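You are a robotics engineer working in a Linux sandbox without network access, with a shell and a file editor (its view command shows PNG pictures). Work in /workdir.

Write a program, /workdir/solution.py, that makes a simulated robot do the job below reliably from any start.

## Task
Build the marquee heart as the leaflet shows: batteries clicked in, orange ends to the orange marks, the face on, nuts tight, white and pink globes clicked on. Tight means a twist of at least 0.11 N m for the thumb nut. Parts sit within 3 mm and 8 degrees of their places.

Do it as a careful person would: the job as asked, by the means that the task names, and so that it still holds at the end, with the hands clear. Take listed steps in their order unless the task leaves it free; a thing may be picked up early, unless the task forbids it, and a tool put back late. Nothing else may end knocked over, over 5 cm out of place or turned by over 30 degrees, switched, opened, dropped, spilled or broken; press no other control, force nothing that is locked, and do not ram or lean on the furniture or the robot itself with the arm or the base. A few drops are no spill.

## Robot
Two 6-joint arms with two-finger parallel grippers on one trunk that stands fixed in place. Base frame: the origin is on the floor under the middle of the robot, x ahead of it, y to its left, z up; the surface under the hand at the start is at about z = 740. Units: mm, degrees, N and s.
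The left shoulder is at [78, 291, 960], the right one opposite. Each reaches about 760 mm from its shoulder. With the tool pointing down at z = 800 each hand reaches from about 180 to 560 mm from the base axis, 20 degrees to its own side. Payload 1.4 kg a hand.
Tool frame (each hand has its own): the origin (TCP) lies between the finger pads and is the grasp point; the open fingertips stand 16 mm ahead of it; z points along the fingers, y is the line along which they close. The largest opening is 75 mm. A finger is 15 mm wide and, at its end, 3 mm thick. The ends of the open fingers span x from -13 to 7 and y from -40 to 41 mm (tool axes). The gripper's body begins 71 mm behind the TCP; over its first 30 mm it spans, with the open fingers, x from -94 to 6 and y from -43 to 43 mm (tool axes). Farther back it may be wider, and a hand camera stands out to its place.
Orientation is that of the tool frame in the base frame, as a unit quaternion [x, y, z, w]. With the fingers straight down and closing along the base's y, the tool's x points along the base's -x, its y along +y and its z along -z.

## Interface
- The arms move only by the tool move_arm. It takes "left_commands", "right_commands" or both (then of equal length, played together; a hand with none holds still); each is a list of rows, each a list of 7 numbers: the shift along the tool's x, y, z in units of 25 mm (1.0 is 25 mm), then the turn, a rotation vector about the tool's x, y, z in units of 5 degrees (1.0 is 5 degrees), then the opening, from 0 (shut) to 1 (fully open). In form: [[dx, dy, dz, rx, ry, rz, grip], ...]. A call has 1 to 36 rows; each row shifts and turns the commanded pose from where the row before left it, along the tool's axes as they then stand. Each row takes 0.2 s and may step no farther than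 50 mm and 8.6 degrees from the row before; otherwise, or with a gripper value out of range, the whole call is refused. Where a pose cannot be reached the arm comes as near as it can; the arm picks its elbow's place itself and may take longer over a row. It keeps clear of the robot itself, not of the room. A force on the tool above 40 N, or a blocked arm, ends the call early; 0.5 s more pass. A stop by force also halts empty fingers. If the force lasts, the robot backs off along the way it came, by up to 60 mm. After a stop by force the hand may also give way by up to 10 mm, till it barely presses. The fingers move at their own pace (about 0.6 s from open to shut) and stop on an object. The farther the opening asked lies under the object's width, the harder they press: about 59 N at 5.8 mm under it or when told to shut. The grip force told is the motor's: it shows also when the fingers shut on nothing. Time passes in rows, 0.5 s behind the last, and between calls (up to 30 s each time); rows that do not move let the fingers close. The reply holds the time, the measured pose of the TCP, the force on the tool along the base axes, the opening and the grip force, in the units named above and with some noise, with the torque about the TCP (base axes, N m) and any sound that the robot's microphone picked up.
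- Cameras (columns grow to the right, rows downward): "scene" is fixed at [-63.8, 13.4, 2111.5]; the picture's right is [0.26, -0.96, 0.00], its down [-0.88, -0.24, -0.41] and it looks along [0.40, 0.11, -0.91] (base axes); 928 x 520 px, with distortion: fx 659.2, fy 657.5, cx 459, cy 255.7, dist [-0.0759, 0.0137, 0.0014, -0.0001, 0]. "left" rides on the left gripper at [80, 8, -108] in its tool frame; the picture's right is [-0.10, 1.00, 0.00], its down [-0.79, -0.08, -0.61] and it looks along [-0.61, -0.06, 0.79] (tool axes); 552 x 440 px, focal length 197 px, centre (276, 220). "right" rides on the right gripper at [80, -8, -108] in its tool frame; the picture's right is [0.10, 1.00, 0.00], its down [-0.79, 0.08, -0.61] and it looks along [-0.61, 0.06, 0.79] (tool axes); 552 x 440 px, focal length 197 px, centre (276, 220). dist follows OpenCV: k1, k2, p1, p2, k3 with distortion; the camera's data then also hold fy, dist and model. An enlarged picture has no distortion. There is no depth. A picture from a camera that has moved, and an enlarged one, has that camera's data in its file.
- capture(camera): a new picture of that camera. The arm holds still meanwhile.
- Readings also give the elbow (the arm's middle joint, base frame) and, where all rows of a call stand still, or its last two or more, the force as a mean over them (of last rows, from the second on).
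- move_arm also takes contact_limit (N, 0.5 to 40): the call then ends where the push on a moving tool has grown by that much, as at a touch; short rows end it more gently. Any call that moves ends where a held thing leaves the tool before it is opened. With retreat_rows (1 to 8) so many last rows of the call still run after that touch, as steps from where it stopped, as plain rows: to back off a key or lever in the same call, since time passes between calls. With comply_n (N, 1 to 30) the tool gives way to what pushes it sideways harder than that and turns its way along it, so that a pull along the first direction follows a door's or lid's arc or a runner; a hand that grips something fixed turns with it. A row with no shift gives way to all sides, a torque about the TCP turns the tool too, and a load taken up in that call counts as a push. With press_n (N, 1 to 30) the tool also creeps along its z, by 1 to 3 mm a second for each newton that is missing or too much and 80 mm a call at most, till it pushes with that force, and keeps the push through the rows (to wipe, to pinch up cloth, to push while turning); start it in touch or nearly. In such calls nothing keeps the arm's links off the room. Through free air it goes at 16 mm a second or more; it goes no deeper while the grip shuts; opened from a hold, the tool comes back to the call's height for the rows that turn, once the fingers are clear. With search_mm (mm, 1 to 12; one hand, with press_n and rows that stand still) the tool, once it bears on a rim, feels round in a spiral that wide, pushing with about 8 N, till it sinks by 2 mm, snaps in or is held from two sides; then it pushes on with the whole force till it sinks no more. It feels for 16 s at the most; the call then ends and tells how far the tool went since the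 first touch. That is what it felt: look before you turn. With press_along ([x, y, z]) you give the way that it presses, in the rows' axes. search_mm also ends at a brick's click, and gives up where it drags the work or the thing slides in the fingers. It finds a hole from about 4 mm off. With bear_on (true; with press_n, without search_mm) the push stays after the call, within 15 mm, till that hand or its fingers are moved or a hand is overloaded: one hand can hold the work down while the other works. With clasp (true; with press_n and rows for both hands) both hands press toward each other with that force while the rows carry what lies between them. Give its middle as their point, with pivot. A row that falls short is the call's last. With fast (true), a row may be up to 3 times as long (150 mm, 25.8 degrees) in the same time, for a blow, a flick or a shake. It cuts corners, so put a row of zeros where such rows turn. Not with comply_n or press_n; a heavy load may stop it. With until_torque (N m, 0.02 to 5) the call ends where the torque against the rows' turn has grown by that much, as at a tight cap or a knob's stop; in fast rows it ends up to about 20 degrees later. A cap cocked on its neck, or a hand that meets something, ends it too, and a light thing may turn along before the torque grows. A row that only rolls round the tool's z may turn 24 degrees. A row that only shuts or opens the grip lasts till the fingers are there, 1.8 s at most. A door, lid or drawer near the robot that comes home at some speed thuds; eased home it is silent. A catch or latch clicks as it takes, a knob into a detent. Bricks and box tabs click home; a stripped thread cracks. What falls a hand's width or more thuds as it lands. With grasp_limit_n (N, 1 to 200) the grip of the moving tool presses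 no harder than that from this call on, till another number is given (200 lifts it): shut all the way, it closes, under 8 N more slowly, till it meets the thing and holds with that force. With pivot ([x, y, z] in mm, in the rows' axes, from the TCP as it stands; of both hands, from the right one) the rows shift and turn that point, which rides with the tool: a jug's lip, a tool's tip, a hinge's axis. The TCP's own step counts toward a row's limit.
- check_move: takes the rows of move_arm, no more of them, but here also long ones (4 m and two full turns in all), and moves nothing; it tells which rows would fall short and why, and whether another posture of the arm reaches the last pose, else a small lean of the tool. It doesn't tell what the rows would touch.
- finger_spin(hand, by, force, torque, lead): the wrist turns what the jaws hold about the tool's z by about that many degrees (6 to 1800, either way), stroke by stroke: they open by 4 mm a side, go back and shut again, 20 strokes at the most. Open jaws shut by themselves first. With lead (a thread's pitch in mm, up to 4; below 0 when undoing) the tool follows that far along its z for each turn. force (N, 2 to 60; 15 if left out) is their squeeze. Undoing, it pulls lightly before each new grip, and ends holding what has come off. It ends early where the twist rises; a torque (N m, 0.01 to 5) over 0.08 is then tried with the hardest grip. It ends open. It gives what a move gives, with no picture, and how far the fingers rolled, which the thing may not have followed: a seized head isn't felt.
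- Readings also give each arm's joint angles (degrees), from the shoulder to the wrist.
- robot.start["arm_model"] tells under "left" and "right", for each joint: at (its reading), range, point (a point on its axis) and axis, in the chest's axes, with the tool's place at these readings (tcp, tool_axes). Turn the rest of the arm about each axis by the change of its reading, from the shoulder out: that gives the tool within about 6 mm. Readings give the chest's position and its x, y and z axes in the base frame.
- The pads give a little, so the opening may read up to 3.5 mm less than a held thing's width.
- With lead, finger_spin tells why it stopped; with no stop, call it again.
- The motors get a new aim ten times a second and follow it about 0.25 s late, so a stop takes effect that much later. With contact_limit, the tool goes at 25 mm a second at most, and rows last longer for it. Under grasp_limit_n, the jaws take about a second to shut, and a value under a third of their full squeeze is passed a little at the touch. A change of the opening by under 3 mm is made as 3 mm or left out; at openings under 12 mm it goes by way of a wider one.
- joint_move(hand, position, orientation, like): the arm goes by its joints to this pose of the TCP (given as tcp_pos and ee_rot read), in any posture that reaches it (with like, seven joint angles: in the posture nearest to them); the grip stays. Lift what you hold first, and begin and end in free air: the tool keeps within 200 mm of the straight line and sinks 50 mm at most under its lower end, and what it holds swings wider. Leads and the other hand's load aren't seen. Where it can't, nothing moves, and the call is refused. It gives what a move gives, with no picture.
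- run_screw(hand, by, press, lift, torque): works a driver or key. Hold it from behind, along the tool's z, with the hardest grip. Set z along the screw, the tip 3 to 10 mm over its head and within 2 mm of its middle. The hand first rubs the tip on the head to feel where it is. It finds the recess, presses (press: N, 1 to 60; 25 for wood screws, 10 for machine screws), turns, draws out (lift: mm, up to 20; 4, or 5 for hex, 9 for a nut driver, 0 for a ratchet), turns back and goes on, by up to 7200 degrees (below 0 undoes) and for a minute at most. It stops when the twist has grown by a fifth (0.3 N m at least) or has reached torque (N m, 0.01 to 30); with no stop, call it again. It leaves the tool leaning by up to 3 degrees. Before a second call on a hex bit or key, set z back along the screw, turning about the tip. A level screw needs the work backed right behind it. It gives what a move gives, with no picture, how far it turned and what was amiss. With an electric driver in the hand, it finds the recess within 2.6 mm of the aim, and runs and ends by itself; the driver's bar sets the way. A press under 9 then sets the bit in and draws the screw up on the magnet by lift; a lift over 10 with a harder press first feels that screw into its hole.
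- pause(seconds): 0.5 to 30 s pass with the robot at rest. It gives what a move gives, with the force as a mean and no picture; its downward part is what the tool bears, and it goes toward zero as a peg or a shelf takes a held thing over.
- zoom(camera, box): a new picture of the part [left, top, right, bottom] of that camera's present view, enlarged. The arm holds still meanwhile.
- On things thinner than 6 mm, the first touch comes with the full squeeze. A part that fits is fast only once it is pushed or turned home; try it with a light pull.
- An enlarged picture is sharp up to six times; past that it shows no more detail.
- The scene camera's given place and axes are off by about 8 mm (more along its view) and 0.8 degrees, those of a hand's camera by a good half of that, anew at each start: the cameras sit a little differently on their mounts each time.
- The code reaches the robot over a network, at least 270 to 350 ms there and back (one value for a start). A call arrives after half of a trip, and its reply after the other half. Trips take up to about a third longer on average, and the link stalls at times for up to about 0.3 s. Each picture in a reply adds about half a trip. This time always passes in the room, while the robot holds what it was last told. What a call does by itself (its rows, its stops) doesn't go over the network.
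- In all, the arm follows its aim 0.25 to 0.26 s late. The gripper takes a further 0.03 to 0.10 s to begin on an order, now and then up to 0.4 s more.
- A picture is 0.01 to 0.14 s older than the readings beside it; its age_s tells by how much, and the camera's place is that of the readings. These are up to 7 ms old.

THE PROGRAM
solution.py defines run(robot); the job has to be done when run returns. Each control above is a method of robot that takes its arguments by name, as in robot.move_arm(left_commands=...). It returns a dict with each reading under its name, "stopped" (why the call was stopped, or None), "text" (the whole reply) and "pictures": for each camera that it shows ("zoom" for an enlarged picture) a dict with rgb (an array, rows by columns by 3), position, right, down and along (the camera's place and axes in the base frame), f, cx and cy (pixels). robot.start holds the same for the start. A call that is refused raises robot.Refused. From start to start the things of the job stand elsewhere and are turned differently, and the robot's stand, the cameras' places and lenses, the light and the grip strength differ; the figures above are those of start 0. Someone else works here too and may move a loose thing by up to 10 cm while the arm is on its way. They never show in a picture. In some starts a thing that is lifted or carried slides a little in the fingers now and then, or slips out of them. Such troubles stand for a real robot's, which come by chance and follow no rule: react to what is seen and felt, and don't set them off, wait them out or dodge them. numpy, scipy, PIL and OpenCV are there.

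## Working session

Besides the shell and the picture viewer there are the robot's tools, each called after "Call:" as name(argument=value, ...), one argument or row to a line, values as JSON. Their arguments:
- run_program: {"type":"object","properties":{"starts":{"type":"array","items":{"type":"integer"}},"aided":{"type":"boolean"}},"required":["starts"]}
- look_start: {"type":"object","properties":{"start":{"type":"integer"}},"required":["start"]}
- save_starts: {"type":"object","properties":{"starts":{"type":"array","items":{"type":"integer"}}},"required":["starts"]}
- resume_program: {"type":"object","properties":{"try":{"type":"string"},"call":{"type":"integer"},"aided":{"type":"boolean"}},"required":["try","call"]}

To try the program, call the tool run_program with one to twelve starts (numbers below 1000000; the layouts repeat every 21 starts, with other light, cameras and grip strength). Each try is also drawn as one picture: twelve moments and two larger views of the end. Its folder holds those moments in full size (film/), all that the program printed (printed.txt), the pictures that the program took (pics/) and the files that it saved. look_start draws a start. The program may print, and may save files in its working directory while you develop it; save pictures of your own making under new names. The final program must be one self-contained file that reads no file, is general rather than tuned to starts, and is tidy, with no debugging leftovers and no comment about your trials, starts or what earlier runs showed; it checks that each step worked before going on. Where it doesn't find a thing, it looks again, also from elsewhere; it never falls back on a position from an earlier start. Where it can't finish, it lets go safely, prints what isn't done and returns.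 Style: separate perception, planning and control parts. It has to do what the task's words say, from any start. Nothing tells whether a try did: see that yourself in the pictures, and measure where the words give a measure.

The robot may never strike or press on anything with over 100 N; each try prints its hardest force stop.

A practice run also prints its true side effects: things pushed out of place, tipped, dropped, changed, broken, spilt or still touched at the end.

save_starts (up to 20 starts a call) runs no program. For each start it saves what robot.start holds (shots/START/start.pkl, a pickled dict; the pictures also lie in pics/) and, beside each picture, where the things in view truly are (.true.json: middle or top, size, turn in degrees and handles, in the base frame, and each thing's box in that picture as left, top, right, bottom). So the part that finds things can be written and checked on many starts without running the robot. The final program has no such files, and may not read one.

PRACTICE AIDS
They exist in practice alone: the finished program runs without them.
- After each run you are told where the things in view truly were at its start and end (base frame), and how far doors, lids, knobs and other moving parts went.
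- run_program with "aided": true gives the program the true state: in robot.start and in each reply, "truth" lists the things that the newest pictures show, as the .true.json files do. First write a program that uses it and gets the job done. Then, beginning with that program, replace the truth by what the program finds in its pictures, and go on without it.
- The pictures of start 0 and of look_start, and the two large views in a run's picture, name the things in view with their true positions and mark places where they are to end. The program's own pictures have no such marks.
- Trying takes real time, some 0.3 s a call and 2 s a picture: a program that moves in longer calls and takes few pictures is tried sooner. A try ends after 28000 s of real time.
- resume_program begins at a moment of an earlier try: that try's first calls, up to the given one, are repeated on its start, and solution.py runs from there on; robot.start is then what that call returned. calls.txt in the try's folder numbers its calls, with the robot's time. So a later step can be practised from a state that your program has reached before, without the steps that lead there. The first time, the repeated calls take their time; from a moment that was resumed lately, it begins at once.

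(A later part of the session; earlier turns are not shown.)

Call:
run_program(
  starts=[420,423,438,421,422,425,428,429,430,432,433,434],
  aided=true,
)

```text
start 420: the program ran to its end; ended at 3689 s after 1917 calls; force stops 0; side effects: none; picture: runs/024_start420/film.png
truly, at the start (base frame, mm): heart back box middle [556.0, 187.0, 758.0], turned 93.0 degrees; red heart face middle [477.0, 477.0, 749.0], turned 71.0 degrees; white globe middle [335.0, 189.0, 752.0], turned 165.0 degrees; pink globe middle [493.0, -180.0, 760.0], turned 10.0 degrees; white globe middle [470.0, 33.0, 752.0], turned 81.0 degrees; pink globe middle [401.0, -79.0, 760.0], turned 93.0 degrees; white globe middle [396.0, 126.0, 752.0], turned 163.0 degrees; pink globe middle [421.0, -294.0, 752.0], turned -86.0 degrees; white globe middle [330.0, -106.0, 752.0], turned -143.0 degrees; pink globe middle [362.0, -216.0, 752.0], turned -124.0 degrees; white globe middle [377.0, 256.0, 752.0], turned -19.0 degrees; pink globe middle [356.0, -269.0, 752.0], turned -180.0 degrees; white globe middle [742.0, -119.0, 752.0], turned -42.0 degrees; pink globe middle [500.0, -37.0, 759.0], turned -5.0 degrees; battery middle [386.0, 19.0, 755.0], turned 0.0 degrees; battery middle [386.0, -25.0, 755.0], turned 0.0 degrees
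truly, at the end (base frame, mm): heart back box middle [562.0, 189.0, 758.0], turned 93.0 degrees; red heart face middle [563.0, 190.0, 775.0], turned 93.0 degrees; white globe middle [489.0, 264.0, 786.0], turned 140.0 degrees; pink globe middle [484.0, 222.0, 786.0], turned -92.0 degrees; white globe middle [497.0, 107.0, 786.0], turned -156.0 degrees; pink globe middle [529.0, 276.0, 786.0], turned -78.0 degrees; white globe middle [634.0, 193.0, 786.0], turned -76.0 degrees; pink globe middle [539.0, 100.0, 786.0], turned -171.0 degrees; white globe middle [508.0, 186.0, 786.0], turned -177.0 degrees; pink globe middle [488.0, 148.0, 786.0], turned -114.0 degrees; white globe middle [566.0, 250.0, 786.0], turned -176.0 degrees; pink globe middle [603.0, 161.0, 786.0], turned -14.0 degrees; white globe middle [572.0, 129.0, 786.0], turned 137.0 degrees; pink globe middle [600.0, 222.0, 786.0], turned 13.0 degrees; thumb nut middle [530.0, 135.0, 777.0], turned -129.0 degrees; thumb nut middle [593.0, 191.0, 778.0], turned 131.0 degrees
nut 1: it isn't on its seat
nut 1: it isn't on its seat
nut 1: it has slid too far in the fingers
pink globe 5: it can't be brought into a hold that suits its seat
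pink globe 6: it can't be brought into a hold that suits its seat
The heart is built.

start 423: the program ran to its end; ended at 2586 s after 1269 calls; force stops 0; side effects: none; picture: runs/024_start423/film.png
truly, at the start (base frame, mm): heart back box middle [465.0, 140.0, 758.0], turned -90.0 degrees; red heart face middle [515.0, 477.0, 749.0], turned -109.0 degrees; white globe middle [629.0, -310.0, 752.0], turned -36.0 degrees; pink globe middle [706.0, 39.0, 752.0], turned 19.0 degrees; white globe middle [361.0, -271.0, 752.0], turned -52.0 degrees; pink globe middle [477.0, -68.0, 759.0], turned 144.0 degrees; white globe middle [431.0, -77.0, 758.0], turned 48.0 degrees; pink globe middle [535.0, -175.0, 760.0], turned -69.0 degrees; white globe middle [693.0, -205.0, 752.0], turned -66.0 degrees; pink globe middle [634.0, -229.0, 752.0], turned -174.0 degrees; white globe middle [419.0, -248.0, 751.0], turned 18.0 degrees; pink globe middle [619.0, 187.0, 752.0], turned 38.0 degrees; white globe middle [460.0, -162.0, 760.0], turned 116.0 degrees; pink globe middle [331.0, 34.0, 752.0], turned -4.0 degrees; battery middle [386.0, 19.0, 755.0], turned 0.0 degrees; battery middle [386.0, -25.0, 755.0], turned 0.0 degrees
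truly, at the end (base frame, mm): heart back box middle [466.0, 124.0, 758.0], turned -88.0 degrees; red heart face middle [466.0, 124.0, 775.0], turned -88.0 degrees; white globe middle [457.0, 185.0, 786.0], turned -48.0 degrees; pink globe middle [426.0, 153.0, 786.0], turned -7.0 degrees; white globe middle [533.0, 205.0, 786.0], turned -3.0 degrees; pink globe middle [544.0, 90.0, 786.0], turned 73.0 degrees; white globe middle [394.0, 122.0, 786.0], turned -99.0 degrees; pink globe middle [541.0, 164.0, 786.0], turned -91.0 degrees; white globe middle [520.0, 126.0, 786.0], turned -89.0 degrees; pink globe middle [491.0, 213.0, 786.0], turned 136.0 degrees; white globe middle [538.0, 48.0, 786.0], turned 28.0 degrees; pink globe middle [497.0, 37.0, 786.0], turned 171.0 degrees; white globe middle [461.0, 63.0, 786.0], turned -142.0 degrees; pink globe middle [428.0, 92.0, 786.0], turned -157.0 degrees; thumb nut middle [503.0, 73.0, 777.0], turned -94.0 degrees; thumb nut middle [435.0, 123.0, 777.0], turned 33.0 degrees
bringing far parts near: it isn't in the fingers
nut 2: it isn't on its stud
nut 3: it isn't on its seat
The heart is built.

start 438: the program ran to its end; ended at 4561 s after 2576 calls; force stops 0; side effects: none; picture: runs/024_start438/film.png
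truly, at the start (base frame, mm): heart back box middle [415.0, 90.0, 758.0], turned -90.0 degrees; red heart face middle [449.0, 427.0, 749.0], turned -90.0 degrees; white globe middle [370.0, 274.0, 752.0], turned -88.0 degrees; pink globe middle [349.0, -131.0, 760.0], turned -91.0 degrees; white globe middle [519.0, -317.0, 752.0], turned 140.0 degrees; pink globe middle [452.0, -300.0, 752.0], turned -70.0 degrees; white globe middle [558.0, -17.0, 752.0], turned -174.0 degrees; pink globe middle [624.0, -160.0, 752.0], turned -55.0 degrees; white globe middle [571.0, 193.0, 752.0], turned -173.0 degrees; pink globe middle [387.0, -206.0, 758.0], turned 79.0 degrees; white globe middle [659.0, -211.0, 752.0], turned 1.0 degrees; pink globe middle [581.0, 78.0, 752.0], turned 154.0 degrees; white globe middle [584.0, -98.0, 752.0], turned 147.0 degrees; pink globe middle [482.0, -214.0, 760.0], turned -30.0 degrees; battery middle [346.0, -24.0, 755.0], turned -1.0 degrees; battery middle [345.0, -68.0, 755.0], turned -1.0 degrees
truly, at the end (base frame, mm): heart back box middle [418.0, 86.0, 758.0], turned -93.0 degrees; red heart face middle [417.0, 87.0, 775.0], turned -93.0 degrees; white globe middle [408.0, 26.0, 786.0], turned 152.0 degrees; pink globe middle [377.0, 57.0, 786.0], turned -42.0 degrees; white globe middle [490.0, 161.0, 786.0], turned -122.0 degrees; pink globe middle [496.0, 120.0, 786.0], turned 145.0 degrees; white globe middle [345.0, 89.0, 786.0], turned 99.0 degrees; pink globe middle [492.0, 46.0, 786.0], turned 88.0 degrees; white globe middle [413.0, 147.0, 786.0], turned 22.0 degrees; pink globe middle [403.0, -327.0, 752.0], turned -30.0 degrees; white globe middle [471.0, 84.0, 786.0], turned 174.0 degrees; pink globe middle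 [450.0, 173.0, 786.0], turned 12.0 degrees; white globe middle [483.0, 5.0, 786.0], turned 169.0 degrees; pink globe middle [442.0, -3.0, 786.0], turned 178.0 degrees; thumb nut middle [387.0, 87.0, 777.0], turned 54.0 degrees; thumb nut middle [455.0, 137.0, 777.0], turned -140.0 degrees
pink globe 1: it can't be brought into a hold that suits its seat
pink globe 2: it can't be brought into a hold that suits its seat
pink globe 6: it can't be brought into a hold that suits its seat
pink globe 6: it can't be brought into a hold that suits its seat
pink globe 6: it can't be brought into a hold that suits its seat
pink globe 6: it can't be brought into a hold that suits its seat
pink globe 6: it can't be brought into a hold that suits its seat
pink globe 6: it can't be brought into a hold that suits its seat
Giving up: pink globe 6 didn't work in 6 attempts
Not done: pink globe 6

start 421: the program ran to its end; ended at 4919 s after 2540 calls; force stops 0; side effects: none; picture: runs/024_start421/film.png
truly, at the start (base frame, mm): heart back box middle [377.0, 100.0, 758.0], turned -5.0 degrees; red heart face middle [492.0, 399.0, 749.0], turned 161.0 degrees; white globe middle [595.0, -119.0, 751.0], turned 96.0 degrees; pink globe middle [455.0, -357.0, 752.0], turned 79.0 degrees; white globe middle [527.0, -346.0, 752.0], turned -124.0 degrees; pink globe middle [648.0, -259.0, 752.0], turned -157.0 degrees; white globe middle [676.0, -139.0, 752.0], turned -144.0 degrees; pink globe middle [282.0, -201.0, 752.0], turned -35.0 degrees; white globe middle [279.0, -285.0, 752.0], turned -104.0 degrees; pink globe middle [567.0, 75.0, 752.0], turned 68.0 degrees; white globe middle [356.0, -374.0, 752.0], turned -160.0 degrees; pink globe middle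 [650.0, -200.0, 752.0], turned -178.0 degrees; white globe middle [413.0, -78.0, 752.0], turned -12.0 degrees; pink globe middle [363.0, -268.0, 760.0], turned 39.0 degrees; battery middle [336.0, -81.0, 755.0], turned 0.0 degrees; battery middle [336.0, -125.0, 755.0], turned 0.0 degrees
truly, at the end (base frame, mm): heart back box middle [383.0, 100.0, 758.0], turned -6.0 degrees; red heart face middle [383.0, 100.0, 775.0], turned -6.0 degrees; pink globe middle [427.0, 172.0, 786.0], turned 152.0 degrees; white globe middle [312.0, 177.0, 786.0], turned -123.0 degrees; pink globe middle [473.0, 119.0, 786.0], turned 63.0 degrees; white globe middle [468.0, 160.0, 786.0], turned -44.0 degrees; pink globe middle [409.0, 58.0, 786.0], turned -71.0 degrees; white globe middle [388.0, 154.0, 786.0], turned 38.0 degrees; pink globe middle [409.0, 331.0, 752.0], turned -150.0 degrees; white globe middle [321.0, 100.0, 786.0], turned -32.0 degrees; pink globe middle [412.0, -366.0, 752.0], turned -29.0 degrees; white globe middle [375.0, 28.0, 786.0], turned 80.0 degrees; pink globe middle [354.0, 180.0, 786.0], turned 132.0 degrees; thumb nut middle [379.0, 69.0, 777.0], turned -100.0 degrees; thumb nut middle [438.0, 129.0, 777.0], turned 177.0 degrees; thumb nut middle [335.0, 140.0, 777.0], turned 62.0 degrees
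pink globe 1: it can't be brought into a hold that suits its seat
pink globe 2: it can't be brought into a hold that suits its seat
pink globe 4: it can't be brought into a hold that suits its seat
pink globe 5: it can't be brought into a hold that suits its seat
pink globe 5: it can't be brought into a hold that suits its seat
pink globe 5: it can't be brought into a hold that suits its seat
pink globe 5: it can't be brought into a hold that suits its seat
pink globe 5: it can't be brought into a hold that suits its seat
pink globe 5: it can't be brought into a hold that suits its seat
Giving up: pink globe 5 didn't work in 6 attempts
Not done: pink globe 5, pink globe 6

start 422: the program ran to its end; ended at 3868 s after 2145 calls; force stops 0; side effects: none; picture: runs/024_start422/film.png
truly, at the start (base frame, mm): heart back box middle [471.0, 162.0, 758.0], turned 88.0 degrees; red heart face middle [445.0, 503.0, 749.0], turned -81.0 degrees; white globe middle [329.0, -126.0, 755.0], turned -130.0 degrees; pink globe middle [339.0, -334.0, 752.0], turned 85.0 degrees; white globe middle [294.0, 107.0, 752.0], turned -135.0 degrees; pink globe middle [430.0, -21.0, 760.0], turned -161.0 degrees; white globe middle [245.0, 224.0, 752.0], turned -153.0 degrees; pink globe middle [259.0, -298.0, 752.0], turned 140.0 degrees; white globe middle [411.0, -259.0, 752.0], turned 45.0 degrees; pink globe middle [554.0, -19.0, 752.0], turned -71.0 degrees; white globe middle [228.0, 136.0, 752.0], turned -180.0 degrees; pink globe middle [550.0, -177.0, 752.0], turned -67.0 degrees; white globe middle [270.0, -133.0, 760.0], turned -104.0 degrees; pink globe middle [573.0, -107.0, 752.0], turned 71.0 degrees; battery middle [286.0, 19.0, 755.0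], turned 0.0 degrees; battery middle [286.0, -25.0, 755.0], turned 0.0 degrees
truly, at the end (base frame, mm): heart back box middle [478.0, 147.0, 758.0], turned 79.0 degrees; red heart face middle [478.0, 147.0, 775.0], turned 79.0 degrees; white globe middle [426.0, 157.0, 786.0], turned -153.0 degrees; pink globe middle [512.0, 110.0, 786.0], turned -148.0 degrees; white globe middle [550.0, 134.0, 786.0], turned 122.0 degrees; pink globe middle [523.0, 170.0, 786.0], turned 89.0 degrees; white globe middle [496.0, 205.0, 786.0], turned 164.0 degrees; pink globe middle [435.0, 65.0, 786.0], turned -78.0 degrees; white globe middle [474.0, 86.0, 786.0], turned -85.0 degrees; pink globe middle [467.0, 239.0, 786.0], turned -55.0 degrees; white globe middle [425.0, 237.0, 786.0], turned -8.0 degrees; pink globe middle [397.0, 125.0, 786.0], turned -112.0 degrees; white globe middle [396.0, 82.0, 786.0], turned -140.0 degrees; pink globe middle [410.0, 197.0, 786.0], turned -145.0 degrees; thumb nut middle [509.0, 141.0, 777.0], turned -57.0 degrees; thumb nut middle [454.0, 204.0, 777.0], turned -13.0 degrees
nut 3: it isn't on its seat
nut 3: it doesn't get tight
The heart is built.

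start 425: the program ran to its end; ended at 3795 s after 2047 calls; force stops 1, the hardest at 40 N; side effects: none; picture: runs/024_start425/film.png
truly, at the start (base frame, mm): heart back box middle [415.0, 40.0, 758.0], turned -90.0 degrees; red heart face middle [444.0, 350.0, 749.0], turned -47.0 degrees; white globe middle [564.0, -16.0, 752.0], turned 8.0 degrees; pink globe middle [340.0, -360.0, 752.0], turned 170.0 degrees; white globe middle [569.0, 108.0, 752.0], turned 36.0 degrees; pink globe middle [662.0, -195.0, 752.0], turned 172.0 degrees; white globe middle [295.0, -343.0, 752.0], turned 76.0 degrees; pink globe middle [431.0, -201.0, 760.0], turned 8.0 degrees; white globe middle [274.0, -215.0, 752.0], turned -26.0 degrees; pink globe middle [638.0, -269.0, 752.0], turned 171.0 degrees; white globe middle [383.0, -172.0, 757.0], turned 42.0 degrees; pink globe middle [587.0, -115.0, 752.0], turned -6.0 degrees; white globe middle [487.0, -246.0, 760.0], turned -142.0 degrees; pink globe middle [275.0, -70.0, 752.0], turned 87.0 degrees; battery middle [336.0, -81.0, 755.0], turned 0.0 degrees; battery middle [336.0, -125.0, 755.0], turned 0.0 degrees
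truly, at the end (base frame, mm): heart back box middle [425.0, 39.0, 758.0], turned -88.0 degrees; red heart face middle [424.0, 38.0, 775.0], turned -88.0 degrees; white globe middle [352.0, 36.0, 786.0], turned 113.0 degrees; pink globe middle [500.0, 79.0, 786.0], turned -167.0 degrees; white globe middle [420.0, -22.0, 786.0], turned -158.0 degrees; pink globe middle [450.0, 128.0, 786.0], turned 139.0 degrees; white globe middle [416.0, 100.0, 786.0], turned -44.0 degrees; pink globe middle [502.0, 5.0, 786.0], turned -108.0 degrees; white globe middle [491.0, 120.0, 786.0], turned -91.0 degrees; pink globe middle [384.0, 68.0, 786.0], turned 77.0 degrees; white globe middle [496.0, -37.0, 786.0], turned -57.0 degrees; pink globe middle [456.0, -48.0, 786.0], turned -55.0 degrees; white globe middle [478.0, 41.0, 786.0], turned -167.0 degrees; pink globe middle [386.0, 7.0, 786.0], turned 150.0 degrees; thumb nut middle [461.0, -12.0, 777.0], turned 99.0 degrees; thumb nut middle [394.0, 38.0, 777.0], turned -159.0 degrees
pink globe 4: stopped in row 18 (right hand): the force on the tool passed its limit at 40 N (the readings are from after the stop); the commanded pose is now the measured one
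pink globe 4: it can't be brought into a hold that suits its seat
pink globe 6: it can't be brought into a hold that suits its seat
pink globe 6: it can't be brought into a hold that suits its seat
The heart is built.

start 428: the program ran to its end; ended at 4079 s after 2113 calls; force stops 0; side effects: none; picture: runs/024_start428/film.png
truly, at the start (base frame, mm): heart back box middle [415.0, -10.0, 758.0], turned -90.0 degrees; red heart face middle [424.0, 329.0, 749.0], turned -132.0 degrees; white globe middle [271.0, -106.0, 752.0], turned 151.0 degrees; pink globe middle [315.0, -238.0, 760.0], turned 176.0 degrees; white globe middle [513.0, -401.0, 752.0], turned -113.0 degrees; pink globe middle [310.0, -313.0, 760.0], turned 20.0 degrees; white globe middle [605.0, -168.0, 752.0], turned 100.0 degrees; pink globe middle [379.0, -455.0, 752.0], turned -57.0 degrees; white globe middle [370.0, -329.0, 760.0], turned -153.0 degrees; pink globe middle [494.0, -204.0, 760.0], turned -156.0 degrees; white globe middle [595.0, -105.0, 752.0], turned -176.0 degrees; pink globe middle [636.0, -251.0, 752.0], turned 121.0 degrees; white globe middle [576.0, -247.0, 752.0], turned 78.0 degrees; pink globe middle [608.0, -43.0, 752.0], turned 126.0 degrees; battery middle [336.0, -131.0, 755.0], turned 0.0 degrees; battery middle [336.0, -175.0, 755.0], turned 0.0 degrees
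truly, at the end (base frame, mm): heart back box middle [419.0, 1.0, 758.0], turned -91.0 degrees; red heart face middle [419.0, 0.0, 775.0], turned -91.0 degrees; white globe middle [347.0, 2.0, 786.0], turned 133.0 degrees; pink globe middle [381.0, 32.0, 786.0], turned -46.0 degrees; white globe middle [414.0, 62.0, 786.0], turned -158.0 degrees; pink globe middle [497.0, 36.0, 786.0], turned 154.0 degrees; white globe middle [487.0, -79.0, 786.0], turned 66.0 degrees; pink globe middle [450.0, 88.0, 786.0], turned 141.0 degrees; white globe middle [490.0, 78.0, 786.0], turned -173.0 degrees; pink globe middle [446.0, -88.0, 786.0], turned 155.0 degrees; white globe middle [411.0, -60.0, 786.0], turned -41.0 degrees; pink globe middle [495.0, -38.0, 786.0], turned -129.0 degrees; white globe middle [473.0, 0.0, 786.0], turned -165.0 degrees; pink globe middle [379.0, -29.0, 786.0], turned 149.0 degrees; thumb nut middle [456.0, 52.0, 777.0], turned 143.0 degrees; thumb nut middle [453.0, -52.0, 777.0], turned -10.0 degrees
battery 1: stopped in row 23 (left hand): the held thing left the tool; the commanded pose is now the measured one
battery 1: stopped in row 7 (right hand): the held thing left the tool; the commanded pose is now the measured one
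pink globe 3: it can't be brought into a hold that suits its seat
pink globe 5: it can't be brought into a hold that suits its seat
pink globe 5: it can't be brought into a hold that suits its seat
pink globe 6: it can't be brought into a hold that suits its seat
The heart is built.

start 429: the program ran to its end; ended at 3236 s after 1639 calls; force stops 0; side effects: none; picture: runs/024_start429/film.png
truly, at the start (base frame, mm): heart back box middle [411.0, 94.0, 758.0], turned -89.0 degrees; red heart face middle [466.0, 457.0, 749.0], turned -59.0 degrees; white globe middle [349.0, -304.0, 752.0], turned -39.0 degrees; pink globe middle [338.0, -141.0, 760.0], turned -104.0 degrees; white globe middle [611.0, 20.0, 752.0], turned 79.0 degrees; pink globe middle [383.0, -120.0, 756.0], turned -126.0 degrees; white globe middle [568.0, -2.0, 752.0], turned 94.0 degrees; pink globe middle [280.0, -129.0, 752.0], turned -70.0 degrees; white globe middle [350.0, -234.0, 760.0], turned -174.0 degrees; pink globe middle [466.0, -197.0, 759.0], turned -21.0 degrees; white globe middle [416.0, -339.0, 752.0], turned -84.0 degrees; pink globe middle [625.0, -260.0, 752.0], turned -166.0 degrees; white globe middle [507.0, -352.0, 752.0], turned 76.0 degrees; pink globe middle [452.0, -361.0, 752.0], turned 150.0 degrees; battery middle [336.0, -31.0, 755.0], turned 0.0 degrees; battery middle [336.0, -75.0, 755.0], turned 0.0 degrees
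truly, at the end (base frame, mm): heart back box middle [414.0, 95.0, 758.0], turned -89.0 degrees; red heart face middle [413.0, 95.0, 775.0], turned -89.0 degrees; white globe middle [468.0, 96.0, 786.0], turned -146.0 degrees; pink globe middle [444.0, 7.0, 786.0], turned -77.0 degrees; white globe middle [408.0, 34.0, 786.0], turned -106.0 degrees; pink globe middle [375.0, 64.0, 786.0], turned -110.0 degrees; white globe middle [342.0, 93.0, 786.0], turned -88.0 degrees; pink globe middle [491.0, 60.0, 786.0], turned 2.0 degrees; white globe middle [485.0, 18.0, 786.0], turned -83.0 degrees; pink globe middle [489.0, 134.0, 786.0], turned 79.0 degrees; white globe middle [481.0, 175.0, 786.0], turned 86.0 degrees; pink globe middle [440.0, 184.0, 786.0], turned -108.0 degrees; white globe middle [406.0, 156.0, 786.0], turned 104.0 degrees; pink globe middle [374.0, 124.0, 786.0], turned -8.0 degrees; thumb nut middle [450.0, 44.0, 777.0], turned -85.0 degrees; thumb nut middle [448.0, 148.0, 777.0], turned 1.0 degrees
pink globe 4: it can't be brought into a hold that suits its seat
pink globe 4: it can't be brought into a hold that suits its seat
The heart is built.

start 430: the program ran to its end; ended at 1286 s after 682 calls; force stops 0; side effects: none; picture: runs/024_start430/film.png
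truly, at the start (base frame, mm): heart back box middle [465.0, -10.0, 758.0], turned -90.0 degrees; red heart face middle [464.0, 318.0, 749.0], turned 100.0 degrees; white globe middle [480.0, 143.0, 752.0], turned -72.0 degrees; pink globe middle [545.0, -298.0, 760.0], turned 160.0 degrees; white globe middle [499.0, -309.0, 760.0], turned -61.0 degrees; pink globe middle [709.0, -281.0, 752.0], turned 141.0 degrees; white globe middle [494.0, -442.0, 752.0], turned -127.0 degrees; pink globe middle [327.0, -134.0, 752.0], turned 169.0 degrees; white globe middle [557.0, -396.0, 752.0], turned 27.0 degrees; pink globe middle [635.0, -178.0, 752.0], turned 82.0 degrees; white globe middle [408.0, -460.0, 752.0], turned 168.0 degrees; pink globe middle [391.0, -363.0, 753.0], turned -120.0 degrees; white globe middle [635.0, -15.0, 752.0], turned 172.0 degrees; pink globe middle [649.0, -339.0, 752.0], turned -48.0 degrees; battery middle [386.0, -131.0, 755.0], turned 0.0 degrees; battery middle [386.0, -175.0, 755.0], turned 0.0 degrees
truly, at the end (base frame, mm): heart back box middle [438.0, -37.0, 764.0], turned -102.0 degrees; red heart face middle [481.0, 306.0, 749.0], turned 104.0 degrees; white globe middle [480.0, 143.0, 752.0], turned -72.0 degrees; pink globe middle [545.0, -296.0, 760.0], turned 73.0 degrees; white globe middle [502.0, -308.0, 760.0], turned 26.0 degrees; pink globe middle [709.0, -281.0, 752.0], turned 141.0 degrees; white globe middle [494.0, -442.0, 752.0], turned -127.0 degrees; pink globe middle [325.0, -137.0, 752.0], turned -104.0 degrees; white globe middle [557.0, -396.0, 752.0], turned 27.0 degrees; pink globe middle [635.0, -178.0, 752.0], turned 82.0 degrees; white globe middle [408.0, -460.0, 752.0], turned 168.0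 degrees; pink globe middle [391.0, -362.0, 753.0], turned -124.0 degrees; white globe middle [635.0, -15.0, 752.0], turned 172.0 degrees; pink globe middle [649.0, -339.0, 752.0], turned -48.0 degrees; battery middle [432.0, -36.0, 759.0], turned -102.0 degrees; battery middle [467.0, -43.0, 760.0], turned -102.0 degrees
battery 2: it doesn't click in
battery 2: the box isn't where it was
battery 2: the box isn't where it was
the face: it doesn't go over the posts
the face: it doesn't go over the posts
the face: it doesn't go over the posts
the face: it doesn't go over the posts
the face: it doesn't go over the posts
the face: it doesn't go over the posts
Giving up: the face didn't work in 6 attempts
Not done: the face, nut 1, nut 2, nut 3, white globe 1, white globe 2, white globe 3, white globe 4, white globe 5, white globe 6, pink globe 1, pink globe 2, pink globe 3, pink globe 4, pink globe 5, pink globe 6

start 432: the program ran to its end; ended at 2998 s after 1355 calls; force stops 0; side effects: none; picture: runs/024_start432/film.png
truly, at the start (base frame, mm): heart back box middle [512.0, 153.0, 758.0], turned -110.0 degrees; red heart face middle [618.0, 483.0, 749.0], turned 166.0 degrees; white globe middle [672.0, -81.0, 752.0], turned 102.0 degrees; pink globe middle [663.0, -146.0, 752.0], turned 87.0 degrees; white globe middle [537.0, -186.0, 760.0], turned -14.0 degrees; pink globe middle [647.0, -230.0, 752.0], turned 139.0 degrees; white globe middle [569.0, -101.0, 761.0], turned -80.0 degrees; pink globe middle [369.0, -236.0, 760.0], turned -50.0 degrees; white globe middle [461.0, -207.0, 760.0], turned 156.0 degrees; pink globe middle [585.0, -169.0, 760.0], turned 34.0 degrees; white globe middle [621.0, -60.0, 752.0], turned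 -129.0 degrees; pink globe middle [327.0, -150.0, 752.0], turned -14.0 degrees; white globe middle [495.0, -305.0, 752.0], turned -172.0 degrees; pink globe middle [658.0, -291.0, 752.0], turned -99.0 degrees; battery middle [386.0, -31.0, 755.0], turned 0.0 degrees; battery middle [386.0, -75.0, 755.0], turned 0.0 degrees
truly, at the end (base frame, mm): heart back box middle [507.0, 155.0, 758.0], turned -111.0 degrees; red heart face middle [507.0, 155.0, 775.0], turned -111.0 degrees; white globe middle [522.0, 214.0, 786.0], turned -53.0 degrees; pink globe middle [501.0, 62.0, 786.0], turned 97.0 degrees; white globe middle [543.0, 57.0, 786.0], turned -89.0 degrees; pink globe middle [591.0, 162.0, 786.0], turned 165.0 degrees; white globe middle [479.0, 100.0, 786.0], turned -151.0 degrees; pink globe middle [564.0, 227.0, 786.0], turned -96.0 degrees; white globe middle [557.0, 136.0, 786.0], turned -105.0 degrees; pink globe middle [459.0, 140.0, 786.0], turned -110.0 degrees; white globe middle [439.0, 180.0, 786.0], turned 157.0 degrees; pink globe middle [565.0, 93.0, 786.0], turned 171.0 degrees; white globe middle [599.0, 203.0, 786.0], turned -178.0 degrees; pink globe middle [480.0, 197.0, 786.0], turned 14.0 degrees; thumb nut middle [478.0, 166.0, 777.0], turned -148.0 degrees; thumb nut middle [521.0, 94.0, 777.0], turned 26.0 degrees
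The heart is built.

start 433: the program ran to its end; ended at 3007 s after 1557 calls; force stops 0; side effects: none; picture: runs/024_start433/film.png
truly, at the start (base frame, mm): heart back box middle [415.0, 190.0, 758.0], turned -90.0 degrees; red heart face middle [476.0, 479.0, 749.0], turned -150.0 degrees; white globe middle [486.0, -55.0, 760.0], turned 97.0 degrees; pink globe middle [594.0, 187.0, 752.0], turned 150.0 degrees; white globe middle [606.0, 125.0, 752.0], turned -125.0 degrees; pink globe middle [538.0, -218.0, 752.0], turned 100.0 degrees; white globe middle [614.0, 61.0, 752.0], turned -104.0 degrees; pink globe middle [363.0, -72.0, 760.0], turned -113.0 degrees; white globe middle [424.0, -224.0, 752.0], turned 107.0 degrees; pink globe middle [362.0, -196.0, 752.0], turned -146.0 degrees; white globe middle [606.0, 274.0, 752.0], turned 174.0 degrees; pink globe middle [312.0, -219.0, 752.0], turned -169.0 degrees; white globe middle [620.0, -114.0, 752.0], turned 3.0 degrees; pink globe middle [400.0, -110.0, 759.0], turned 126.0 degrees; battery middle [336.0, 69.0, 755.0], turned 0.0 degrees; battery middle [336.0, 25.0, 755.0], turned 0.0 degrees
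truly, at the end (base frame, mm): heart back box middle [404.0, 203.0, 758.0], turned -93.0 degrees; red heart face middle [404.0, 202.0, 775.0], turned -92.0 degrees; white globe middle [458.0, 200.0, 786.0], turned 6.0 degrees; pink globe middle [363.0, 174.0, 786.0], turned -99.0 degrees; white globe middle [394.0, 142.0, 786.0], turned -110.0 degrees; pink globe middle [436.0, 290.0, 786.0], turned -171.0 degrees; white globe middle [469.0, 121.0, 786.0], turned 121.0 degrees; pink globe middle [428.0, 113.0, 786.0], turned 36.0 degrees; white globe middle [400.0, 264.0, 786.0], turned -44.0 degrees; pink globe middle [366.0, 235.0, 786.0], turned 166.0 degrees; white globe middle [332.0, 206.0, 786.0], turned -47.0 degrees; pink globe middle [482.0, 236.0, 786.0], turned -10.0 degrees; white globe middle [477.0, 278.0, 786.0], turned -121.0 degrees; pink globe middle [478.0, 162.0, 786.0], turned -141.0 degrees; battery middle [434.0, 201.0, 754.0], turned -93.0 degrees; thumb nut middle [441.0, 253.0, 777.0], turned -40.0 degrees
pink globe 4: it can't be brought into a hold that suits its seat
The heart is built.

start 434: the program ran to its end; ended at 5440 s after 3066 calls; force stops 0; side effects: none; picture: runs/024_start434/film.png
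truly, at the start (base frame, mm): heart back box middle [415.0, 90.0, 758.0], turned -90.0 degrees; red heart face middle [449.0, 392.0, 749.0], turned -106.0 degrees; white globe middle [702.0, -267.0, 752.0], turned -2.0 degrees; pink globe middle [352.0, -245.0, 760.0], turned -23.0 degrees; white globe middle [318.0, -323.0, 752.0], turned -109.0 degrees; pink globe middle [286.0, -168.0, 752.0], turned -151.0 degrees; white globe middle [588.0, -193.0, 752.0], turned -60.0 degrees; pink globe middle [464.0, -317.0, 751.0], turned 143.0 degrees; white globe middle [634.0, 52.0, 752.0], turned -166.0 degrees; pink globe middle [458.0, -377.0, 752.0], turned 76.0 degrees; white globe middle [439.0, -182.0, 760.0], turned 113.0 degrees; pink globe middle [544.0, -40.0, 754.0], turned 174.0 degrees; white globe middle [267.0, 47.0, 752.0], turned -116.0 degrees; pink globe middle [393.0, -118.0, 760.0], turned 140.0 degrees; battery middle [336.0, -31.0, 755.0], turned 0.0 degrees; battery middle [336.0, -75.0, 755.0], turned 0.0 degrees
truly, at the end (base frame, mm): heart back box middle [416.0, 82.0, 758.0], turned -89.0 degrees; red heart face middle [417.0, 82.0, 775.0], turned -90.0 degrees; white globe middle [409.0, 143.0, 786.0], turned -59.0 degrees; pink globe middle [492.0, 120.0, 786.0], turned -99.0 degrees; white globe middle [470.0, 82.0, 786.0], turned 175.0 degrees; pink globe middle [444.0, 170.0, 786.0], turned -102.0 degrees; white globe middle [486.0, 4.0, 786.0], turned -173.0 degrees; pink globe middle [445.0, -6.0, 786.0], turned 80.0 degrees; white globe middle [344.0, 81.0, 786.0], turned 163.0 degrees; pink globe middle [493.0, 46.0, 786.0], turned -90.0 degrees; white globe middle [410.0, 21.0, 786.0], turned -108.0 degrees; pink globe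 middle [377.0, 112.0, 786.0], turned -40.0 degrees; white globe middle [485.0, 161.0, 786.0], turned 179.0 degrees; pink globe middle [377.0, 51.0, 786.0], turned 69.0 degrees; thumb nut middle [385.0, 82.0, 777.0], turned 138.0 degrees; thumb nut middle [452.0, 30.0, 777.0], turned 2.0 degrees
white globe 1: it can't be brought into a hold that suits its seat
white globe 5: it can't be brought into a hold that suits its seat
white globe 6: it can't be brought into a hold that suits its seat
pink globe 1: it can't be brought into a hold that suits its seat
pink globe 2: it can't be brought into a hold that suits its seat
pink globe 4: it can't be brought into a hold that suits its seat
pink globe 5: it can't be brought into a hold that suits its seat
pink globe 5: it can't be brought into a hold that suits its seat
pink globe 6: it can't be brought into a hold that suits its seat
pink globe 6: it can't be brought into a hold that suits its seat
The heart is built.
```

```bash
cd /workdir; grep -n "FAILED\|=====" runs/024_start433/dbg.txt | cut -c1-170 | tail -20; cat tools/show.sh
```

```text
2:[80] ===== battery 1 call 80 t 161.0
22:[102] ===== battery 2 call 102 t 217.5
42:[123] ===== the face call 123 t 254.7
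56:[144] ===== nut 1 call 144 t 290.7
163:[290] ===== nut 2 call 290 t 603.4
267:[431] ===== nut 3 call 431 t 904.8
385:[597] ===== white globe 1 call 597 t 1265.0
433:[663] ===== white globe 2 call 663 t 1388.7
501:[758] ===== white globe 3 call 758 t 1570.0
542:[810] ===== white globe 4 call 810 t 1669.0
572:[849] ===== white globe 5 call 849 t 1744.3
613:[906] ===== white globe 6 call 906 t 1855.8
689:[1017] ===== pink globe 1 call 1017 t 2052.3
737:[1083] ===== pink globe 2 call 1083 t 2173.2
776:[1136] ===== pink globe 3 call 1136 t 2276.5
806:[1175] ===== pink globe 4 call 1175 t 2351.6
898:[1321] FAILED it can't be brought into a hold that suits its seat < fetch click_in persist do _do2 build run run <module> _run_code
949:[1389] ===== pink globe 5 call 1389 t 2704.2
981:[1429] ===== pink globe 6 call 1429 t 2788.1
#!/bin/bash
# show.sh RUN FROM TO [grep -v pattern]
awk -v a=$2 -v b=$3 '{n=substr($1,2)+0} n>=a && n<=b' /workdir/runs/$1/dbg.txt | grep -vE "${4:-fingers|settle}" | sed -E 's/push \[ *[0-9.]+ +[0-9.]+ +(-?[0-9.]+)[^]]*\]/push \1/; s/ +/ /g; s/ do _do2.*//; s/\[ /[/g; s/ \]/]/g; s/0\.([0-9]{2})/.\1/g' | cut -c1-${W:-150}
```

```bash
cd /workdir && W=190 tools/show.sh 024_start433 1175 1260
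```

```text
[1175] inspect [0.1 -0.6 0.4 -0.7 0.7 0.7] true [478.0, 162.0, 786.0] tilt 0 yaw -141.0
[1175] ===== pink globe 4 call 1175 t 2351.6
[1175] plan pink globe R pick [347.4 -200.8 757.2] ax [.63 .46 -.63] place [428.2 -1.8 775.] ax [.53 -0.3 -.79] rest az 1
[1178] refresh pink globe True [352.2 -195.2 752.7] ax [-.82 -.56 -.02] q.98 1 true [362.0, -196.0, 752.0] tilt 91 yaw -146.0
[1178] plan pink globe R pick [351. -195.5 761.2] ax [.04 -.02 -1.] place [400. -327. 761.1] ax [0. -0. -1.] rest az 0
[1180] refresh pink globe True [353.1 -196.3 755.2] ax [-.82 -.57 0.] q.96 2 true [362.0, -196.0, 752.0] tilt 91 yaw -146.0
[1186] hold [-1.5 0.1 9.5] ax [1. -0. -.04] q.95 n77 true [362.0, -197.0, 794.0] tilt 91 yaw -61.0
[1188] hold [-1.5 0.1 9.7] ax [1. 0. -.04] q.99 n77 true [407.0, -334.0, 777.0] tilt 89 yaw -175.0
[1193] refresh pink globe True [405.8 -328.1 751.9] ax [-0. 1. -.04] q.98 1 true [411.0, -334.0, 752.0] tilt 91 yaw 3.0
[1193] plan pink globe R pick [405.4 -326.7 760.3] ax [.05 -.04 -1.] place [400. -327. 761.1] ax [0. -0. -1.] rest az 0
[1193] plan pink globe R pick [405.4 -326.7 760.3] ax [.05 -.04 -1.] place [400. -327. 761.1] ax [0. -0. -1.] rest az 0
[1195] refresh pink globe True [405.7 -328. 751.9] ax [-0. 1. -.04] q.98 2 true [411.0, -334.0, 752.0] tilt 91 yaw 3.0
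[1200] hold [-1.7 0.2 9.2] ax [1. 0. -.01] q1.00 n78 true [412.0, -334.0, 790.0] tilt 91 yaw 3.0
[1202] hold [-1.7 0.2 9.3] ax [1. 0. -.01] q1.00 n77 true [405.0, -333.0, 774.0] tilt 88 yaw -5.0
[1207] refresh pink globe True [404. -327.1 752.] ax [-0. 1. -.04] q1.00 1 true [409.0, -333.0, 752.0] tilt 91 yaw 2.0
[1207] plan pink globe R pick [404.1 -325.7 760.4] ax [-.02 -.04 -1.] place [400. -327. 761.1] ax [0. -0. -1.] rest az 0
[1207] plan pink globe R pick [404.1 -325.7 760.4] ax [-.02 -.04 -1.] place [400. -327. 761.1] ax [0. -0. -1.] rest az 0
[1209] refresh pink globe True [403.6 -327.3 752.] ax [-0. 1. -.04] q.99 2 true [409.0, -333.0, 752.0] tilt 91 yaw 2.0
[1215] hold [-1.9 0.2 8.7] ax [1. .01 -0.] q1.00 n74 true [410.0, -333.0, 791.0] tilt 91 yaw 1.0
[1217] hold [-2. 0.2 8.7] ax [1. 0. -0.] q1.00 n76 true [407.0, -334.0, 777.0] tilt 89 yaw -2.0
[1222] refresh pink globe True [400.1 -327.8 752.1] ax [0. 1. -.04] q.98 1 true [405.0, -333.0, 752.0] tilt 91 yaw 1.0
[1222] plan pink globe R pick [399.8 -326.5 760.6] ax [.03 -.04 -1.] place [400. -327. 761.1] ax [0. -0. -1.] rest az 0
[1222] plan pink globe R pick [399.8 -326.5 760.6] ax [.03 -.04 -1.] place [400. -327. 761.1] ax [0. -0. -1.] rest az 0
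[1224] refresh pink globe True [400.1 -328. 752.1] ax [0. 1. -.04] q.98 2 true [405.0, -333.0, 752.0] tilt 91 yaw 1.0
[1229] hold [-1.6 0.2 7.8] ax [1. 0. 0.] q.99 n78 true [406.0, -333.0, 791.0] tilt 91 yaw 1.0
[1231] hold [-1.6 0.2 7.8] ax [1. .01 -0.] q.97 n78 true [405.0, -332.0, 777.0] tilt 88 yaw -2.0
[1236] refresh pink globe True [401.4 -327.5 752.4] ax [.01 1. -.04] q.98 1 true [406.0, -333.0, 752.0] tilt 91 yaw 1.0
[1236] plan pink globe R pick [401.1 -326.2 760.8] ax [.04 -.04 -1.] place [400. -327. 761.1] ax [0. -0. -1.] rest az 0
[1236] plan pink globe R pick [401.1 -326.2 760.8] ax [.04 -.04 -1.] place [400. -327. 761.1] ax [0. -0. -1.] rest az 0
[1238] refresh pink globe True [401.6 -327.1 751.9] ax [.01 1. -.04] q.98 2 true [406.0, -333.0, 752.0] tilt 91 yaw 1.0
[1244] hold [-1.3 0.2 8.7] ax [1. 0. -0.] q.99 n78 true [407.0, -332.0, 792.0] tilt 91 yaw 0.0
[1246] hold [-1.3 0.2 8.7] ax [1. .01 -0.] q.99 n78 true [406.0, -333.0, 778.0] tilt 89 yaw -1.0
[1251] refresh pink globe True [399.5 -326.7 752.1] ax [.01 1. -.04] q.99 1 true [405.0, -332.0, 752.0] tilt 91 yaw 1.0
[1251] plan pink globe R pick [399.2 -325.4 760.6] ax [.03 -.04 -1.] place [400. -327. 761.1] ax [0. -0. -1.] rest az 0
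[1251] plan pink globe R pick [399.2 -325.4 760.6] ax [.03 -.04 -1.] place [400. -327. 761.1] ax [0. -0. -1.] rest az 0
[1253] refresh pink globe True [399.4 -326.7 752.] ax [.01 1. -.04] q.99 2 true [405.0, -332.0, 752.0] tilt 91 yaw 1.0
[1258] hold [-1.7 0.3 9.4] ax [1. 0. -0.] q1.00 n75 true [405.0, -333.0, 791.0] tilt 91 yaw 1.0
[1260] hold [-1.8 0.2 9.5] ax [1. 0. -0.] q1.00 n76 true [406.0, -334.0, 777.0] tilt 88 yaw -1.0
```

```bash
cd /workdir && grep -n "STOPPED" runs/024_*/dbg.txt | cut -c1-200; n=$(grep STOPPED runs/024_start425/dbg.txt | head -1 | sed -E 's/^\[([0-9]+)\].*/\1/'); W=200 tools/show.sh 024_start425 $((n-25)) $((n+10)) xxx
```

```text
runs/024_start425/dbg.txt:904:[1321] STOPPED stopped in row 18 (right hand): the force on the tool passed its limit at 40 N (the readings are from after the stop); the commanded pose is now the measur
runs/024_start428/dbg.txt:10:[89] STOPPED stopped in row 23 (left hand): the held thing left the tool; the commanded pose is now the measured one
runs/024_start428/dbg.txt:24:[106] STOPPED stopped in row 7 (right hand): the held thing left the tool; the commanded pose is now the measured one
[1296] refresh pink globe True [410.8 -370.1 763.1] ax [.01 .02 1.] q1.00 1 true [418.0, -370.0, 756.0] tilt 0 yaw -148.0
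[1296] plan pink globe R pick [406.8 -370.9 770.7] ax [.36 .06 -.93] place [490.9 6.1 797.9] ax [.23 0.3 -.92] last
[1296] plan pink globe R pick [406.8 -370.9 770.7] ax [.36 .06 -.93] place [490.9 6.1 797.9] ax [.23 0.3 -.92] last
[1298] refresh pink globe True [408.4 -370. 761.7] ax [.01 .01 1.] q.99 2 true [418.0, -370.0, 756.0] tilt 0 yaw -148.0
[1300] settle [-.38 .03 .04] [0.3 0.1 -.02]
[1301] fingers 0 -> 23.1 26.2
[1303] hold [-2.8 -0.5 9.4] ax [-.34 -.02 -.94] q.99 n76 true [419.0, -371.0, 797.0] tilt 0 yaw -148.0
[1305] hold [-2.8 -0.4 9.5] ax [-.35 -.02 -.94] q.98 n76 true [504.0, 7.0, 815.0] tilt 2 yaw -108.0
[1306] measure heart [.49 .38 -2.95 -.13 .18 -.16] q.73 n133
[1307] offset [-0.5 -1.1 13.]
[1308] offset [-0.4 -0.9 1.9]
[1309] push -3. off [-0.7 -1. -0.1] F [-2.3 -2.5 2.1] M [.02 -.02 .02] w 23.1
[1309] offset [-0.7 -1. 1.8]
[1310] push -10 off [-1.7 -0.7 -1.3] F [1.4 1.1 12.4] M [-.09 .17 0.] w 23.1
[1311] SOUND snap
[1311] push -17 off [-2.9 -0.8 -5.3] F [-0.6 -0.5 18.9] M [-.07 .11 .06] w 23.1
[1312] push 0 off [-1.2 -0.7 1.3] F [-2.3 -0.9 1.1] M [.09 -.09 0.] w 23.1
[1313] fingers 32.16 -> 32.1 0.1
[1315] measure heart [-1.4 .92 -1.81 .05 .28 .23] q.80 n153
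[1316] inspect [1.8 -0. 1.7 -0.5 -1.1 0.4] true [502.0, 5.0, 786.0] tilt 0 yaw -108.0
[1316] ===== pink globe 4 call 1316 t 2601.4
[1316] plan pink globe R pick [655.5 -197.2 759.4] ax [.17 .35 -.92] place [412.8 -371.6 760.7] ax [-0.3 .36 -.88] rest az 0
[1318] refresh pink globe True [651.1 -192.6 750.8] ax [-.99 .14 -.02] q.97 1 true [662.0, -195.0, 752.0] tilt 91 yaw 172.0
[1318] plan pink globe R pick [653.7 -196.5 759.1] ax [.17 .37 -.91] place [411.2 -370.1 761.3] ax [-.13 .19 -.97] rest az 0
[1320] refresh pink globe True [659. -192.2 751.4] ax [-.96 0.1 -.27] q.97 2 true [662.0, -195.0, 752.0] tilt 91 yaw 172.0
[1320] plan pink globe R pick [653.8 -191.7 758.2] ax [.51 -.04 -.86] place [406.4 -374.7 760.5] ax [.13 .22 -.97] rest az 0
[1321] STOPPED stopped in row 18 (right hand): the force on the tool passed its limit at 40 N (the readings are from after the stop); the commanded pose is now the measured one
[1321] FAILED stopped in row 18 (right hand): the force on the tool passed its limit at 40 N (the readings are from after the stop); the commanded pose is now the measured one < command follow _follow
[1321] PRINT pink globe 4: stopped in row 18 (right hand): the force on the tool passed its limit at 40 N (the readings are from after the stop); the commanded pose is now the measured one
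[1321] plan pink globe R pick [630.7 -272.2 759.7] ax [.15 .24 -.96] place [411.2 -370.1 761.3] ax [-.13 .19 -.97] rest az 0
[1323] refresh pink globe True [625.8 -267.8 751.] ax [-.99 .14 -.03] q.98 1 true [638.0, -269.0, 752.0] tilt 91 yaw 171.0
[1323] plan pink globe R pick [628.7 -270.9 759.5] ax [.14 .28 -.95] place [410.4 -369.3 761.3] ax [-.03 0.1 -.99] rest az 0
[1325] refresh pink globe True [628.7 -267.5 751.] ax [-.99 .16 -.01] q.99 2 true [638.0, -269.0, 752.0] tilt 91 yaw 171.0
[1328] settle [1.34 .07 .64] [-.01 -.31 -.14]
[1329] fingers 0 -> 32.0 24.1
[1331] hold [-1.8 -4.7 10.8] ax [-.24 -.97 -.11] q.87 n84 true [634.0, -269.0, 786.0] tilt 90 yaw 112.0
```

```bash
cd /workdir && W=170 tools/show.sh 024_start430 78 175 | head -120
```

```text
[79] stock [array([1., 0., 0.]), array([1., 0., 0.])] [('b', 376, -171, 753, 0.0, 1.0), ('b', 376, -126, 753, -0.0, .97), ('n', 606, -76, 748, 1.0, .98), ('n', 316, -199,
[79] ===== battery 1 call 79 t 173.5
[79] plan battery L pick [373.9 -126.3 766.4] ax [.38 0. -.93] place [451.5 -2.5 767.6] ax [0. -.38 -.92] last
[81] refresh battery True [379.3 -127.3 754.] ax [1. .01 .03] q.99 1 true [386.0, -131.0, 755.0] tilt 10 yaw 0.0
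[81] plan battery L pick [376.5 -127.4 766.8] ax [.41 .01 -.91] place [451.5 -2.5 767.6] ax [0. -.38 -.92] last
[83] refresh battery True [378.9 -126. 755.3] ax [1. -0. -.01] q.98 2 true [386.0, -131.0, 755.0] tilt 10 yaw 0.0
[88] hold [1. 0.1 11.4] ax [-.91 0. .41] q1.00 n75 true [385.0, -129.0, 791.0] tilt 10 yaw 1.0
[90] hold [1.2 0. 11.2] ax [-.91 0. .41] q1.00 n73 true [456.0, -11.0, 781.0] tilt 11 yaw -89.0
[91] measure box [.18 -.08 .28 -.15 -.02 -.01] q.83 n587
[92] offset [-0.1 1.1 13.7]
[93] offset [-1. 1.7 8.8]
[94] push -3. off [-1.2 1.9 0.2] F [-1.9 0.3 3.8] M [.05 .04 -.01] w 12.8
[94] offset [-1.2 1.9 9.]
[96] hold [1.2 0. 11.1] ax [-.91 0. .41] q1.00 n73 true [457.0, -8.0, 778.0] tilt 11 yaw -90.0
[97] measure box [.27 -.41 .78 -.21 -.09 .03] q.85 n608
[98] offset [-0.3 -0.2 14.7]
[99] offset [0.2 -0.4 4.5]
[100] push -3. off [0. -0.3 -0.2] F [1. -1.6 2.6] M [.03 .04 .01] w 12.8
[100] offset [0. -0.3 4.3]
[101] SOUND snap
[101] push -10 off [-0.5 0.6 -2.] F [0.1 -1.2 8.9] M [.04 .05 .01] w 12.8
[102] push 0 off [0.3 -0.6 -0.4] F [-0.9 0.6 -1.3] M [-.02 -.04 -.01] w 12.8
[105] measure box [-0.8 -.09 .76 -.23 0. -.17] q.85 n567
[106] inspect [-2.7 0.1 1.7 0.1 -2.1 0.4] true [459.0, -9.0, 754.0] tilt 11 yaw -90.0
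[106] ===== battery 2 call 106 t 238.5
[106] plan battery R pick [374.8 -171.5 766.] ax [-.13 0. -.99] place [436.6 -406.9 759.5] ax [.07 .11 -.99] rest az 0
[109] refresh battery True [378.7 -169.1 753.8] ax [1. -.01 .01] q1.00 1 true [386.0, -174.0, 755.0] tilt 11 yaw 0.0
[109] plan battery R pick [377.8 -169.1 766.6] ax [-.37 0. -.93] place [356.7 63.6 759.8] ax [.33 -.19 -.92] rest az 0
[111] refresh battery True [375.8 -170. 755.3] ax [1. -0. .01] q.93 2 true [386.0, -174.0, 755.0] tilt 11 yaw 0.0
[117] hold [-5.9 -0.6 12.3] ax [-.92 -.01 -.39] q1.00 n67 true [384.0, -175.0, 794.0] tilt 11 yaw 0.0
[119] hold [-6.7 -0.6 13.] ax [-.92 -.01 -0.4] q1.00 n69 true [363.0, 59.0, 772.0] tilt 10 yaw 149.0
[124] refresh battery True [355.1 59. 746.3] ax [-.87 0.5 .02] q1.00 1 true [362.0, 54.0, 747.0] tilt 36 yaw 150.0
[124] plan battery R pick [353. 60.1 758.9] ax [.42 -.24 -.88] place [485.8 -8.2 767.3] ax [.08 0.5 -.86] last
[124] plan battery R pick [353. 60.1 758.9] ax [.42 -.24 -.88] place [485.8 -8.2 767.3] ax [.08 0.5 -.86] last
[126] refresh battery True [355. 58.8 747.6] ax [-.87 .49 .02] q.99 2 true [362.0, 54.0, 747.0] tilt 36 yaw 150.0
[132] hold [3.2 -0.5 11.7] ax [.87 0. -.49] q.97 n104 true [363.0, 54.0, 786.0] tilt 33 yaw 150.0
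[134] hold [3.4 -0.5 11.4] ax [.87 0. -.49] q.99 n105 true [494.0, -14.0, 779.0] tilt 29 yaw -90.0
[135] measure box [-.28 1.77 -1.1 .02 .12 .15] q.69 n628
[136] offset [-0.5 -0.8 13.7]
[137] offset [-0.2 -1.3 10.]
[138] push -3. off [-0.6 -1.6 0.8] F [-1.5 0.2 3.4] M [-.11 .01 0.] w 12.8
[138] offset [-0.6 -1.6 10.8]
[140] hold [3.3 -0.5 11.4] ax [.87 0. -.49] q.99 n104 true [493.0, -14.0, 776.0] tilt 29 yaw -90.0
[141] measure box [-.35 1.04 .03 .04 -.01 .16] q.68 n630
[142] offset [0.2 0.2 14.3]
[143] offset [0.4 0.1 4.6]
[144] push -3. off [0.2 -0. 0.2] F [0.9 0.3 2.5] M [-.06 .07 -.04] w 12.8
[144] offset [0.2 -0. 4.8]
[145] push -10 off [-1.1 -0.1 1.1] F [1.3 -0.3 12.3] M [-.01 0.2 0.] w 12.8
[146] push -17 off [-2.9 -0.2 -1.5] F [-2.1 -2.1 18.4] M [-.04 .26 -.01] w 12.8
[147] push -23 off [-7.1 -0.5 -5.4] F [-1.6 -1.8 25.2] M [.02 .35 .05] w 12.8
[148] push -28 off [-10.6 -1.4 -11.8] F [-0.1 -0.6 29.5] M [.08 .43 .03] w 12.8
[149] push -32 off [-12.4 0.1 -13.2] F [0.4 -1. 34.3] M [.16 .53 .05] w 12.8
[150] push 0 off [-1.9 0.3 4.4] F [-4.4 -1.8 0.6] M [0.1 .04 -.03] w 12.8
[152] hold [3.3 -0.5 11.5] ax [.87 .01 -.49] q.99 n105 true [496.0, -12.0, 783.0] tilt 28 yaw -90.0
[153] measure box [-6.32 -5.3 -1.09 .11 0.2 -.64] q.65 n553
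[154] offset [-0.7 -0.7 14.3]
[155] offset [-0.1 0.5 5.3]
[156] push -3. off [-0.2 0.5 -0.] F [3.2 1.6 4.] M [-.03 .11 .05] w 12.8
[156] offset [-0.2 0.5 5.3]
[157] push -10 off [-1.3 0.2 2.3] F [-0.4 -0.4 11.4] M [-.03 .18 .02] w 12.8
[158] push -17 off [-3.9 1.5 -0.3] F [-0.7 -0.9 19.8] M [.01 .31 .03] w 12.8
[159] push -23 off [-8.2 0.5 -4.4] F [-3.2 -2.6 26.4] M [.07 .35 .09] w 12.8
[160] push -28 off [-12.1 0.5 -10.8] F [-1.5 -1.3 30.] M [.15 .43 .06] w 12.8
[161] push -32 off [-13.3 1.1 -12.] F [-1.8 -2.6 34.2] M [.17 .53 .11] w 12.8
[162] push 0 off [-2. 1.3 5.1] F [-1.7 -0.2 2.1] M [-.03 .09 .01] w 12.8
[162] FAILED it doesn't click in < click_in persist
[162] PRINT battery 2: it doesn't click in
[166] hold [3.2 -0.5 11.6] ax [.87 0. -.49] q1.00 n105 true [362.0, 54.0, 771.0] tilt 34 yaw 150.0
[171] refresh battery True [351. 50.5 748.4] ax [-.87 .49 .02] q.97 1 true [358.0, 46.0, 747.0] tilt 110 yaw 150.0
[171] plan battery R pick [349.1 51.5 761.3] ax [.32 -.18 -.93] place [480. -10.7 767.6] ax [0. .38 -.92] last
[171] plan battery R pick [349.1 51.5 761.3] ax [.32 -.18 -.93] place [480. -10.7 767.6] ax [0. .38 -.92] last
[173] refresh battery True [351. 50.1 748.3] ax [-.87 .49 .03] q.98 2 true [358.0, 46.0, 747.0] tilt 110 yaw 150.0
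```

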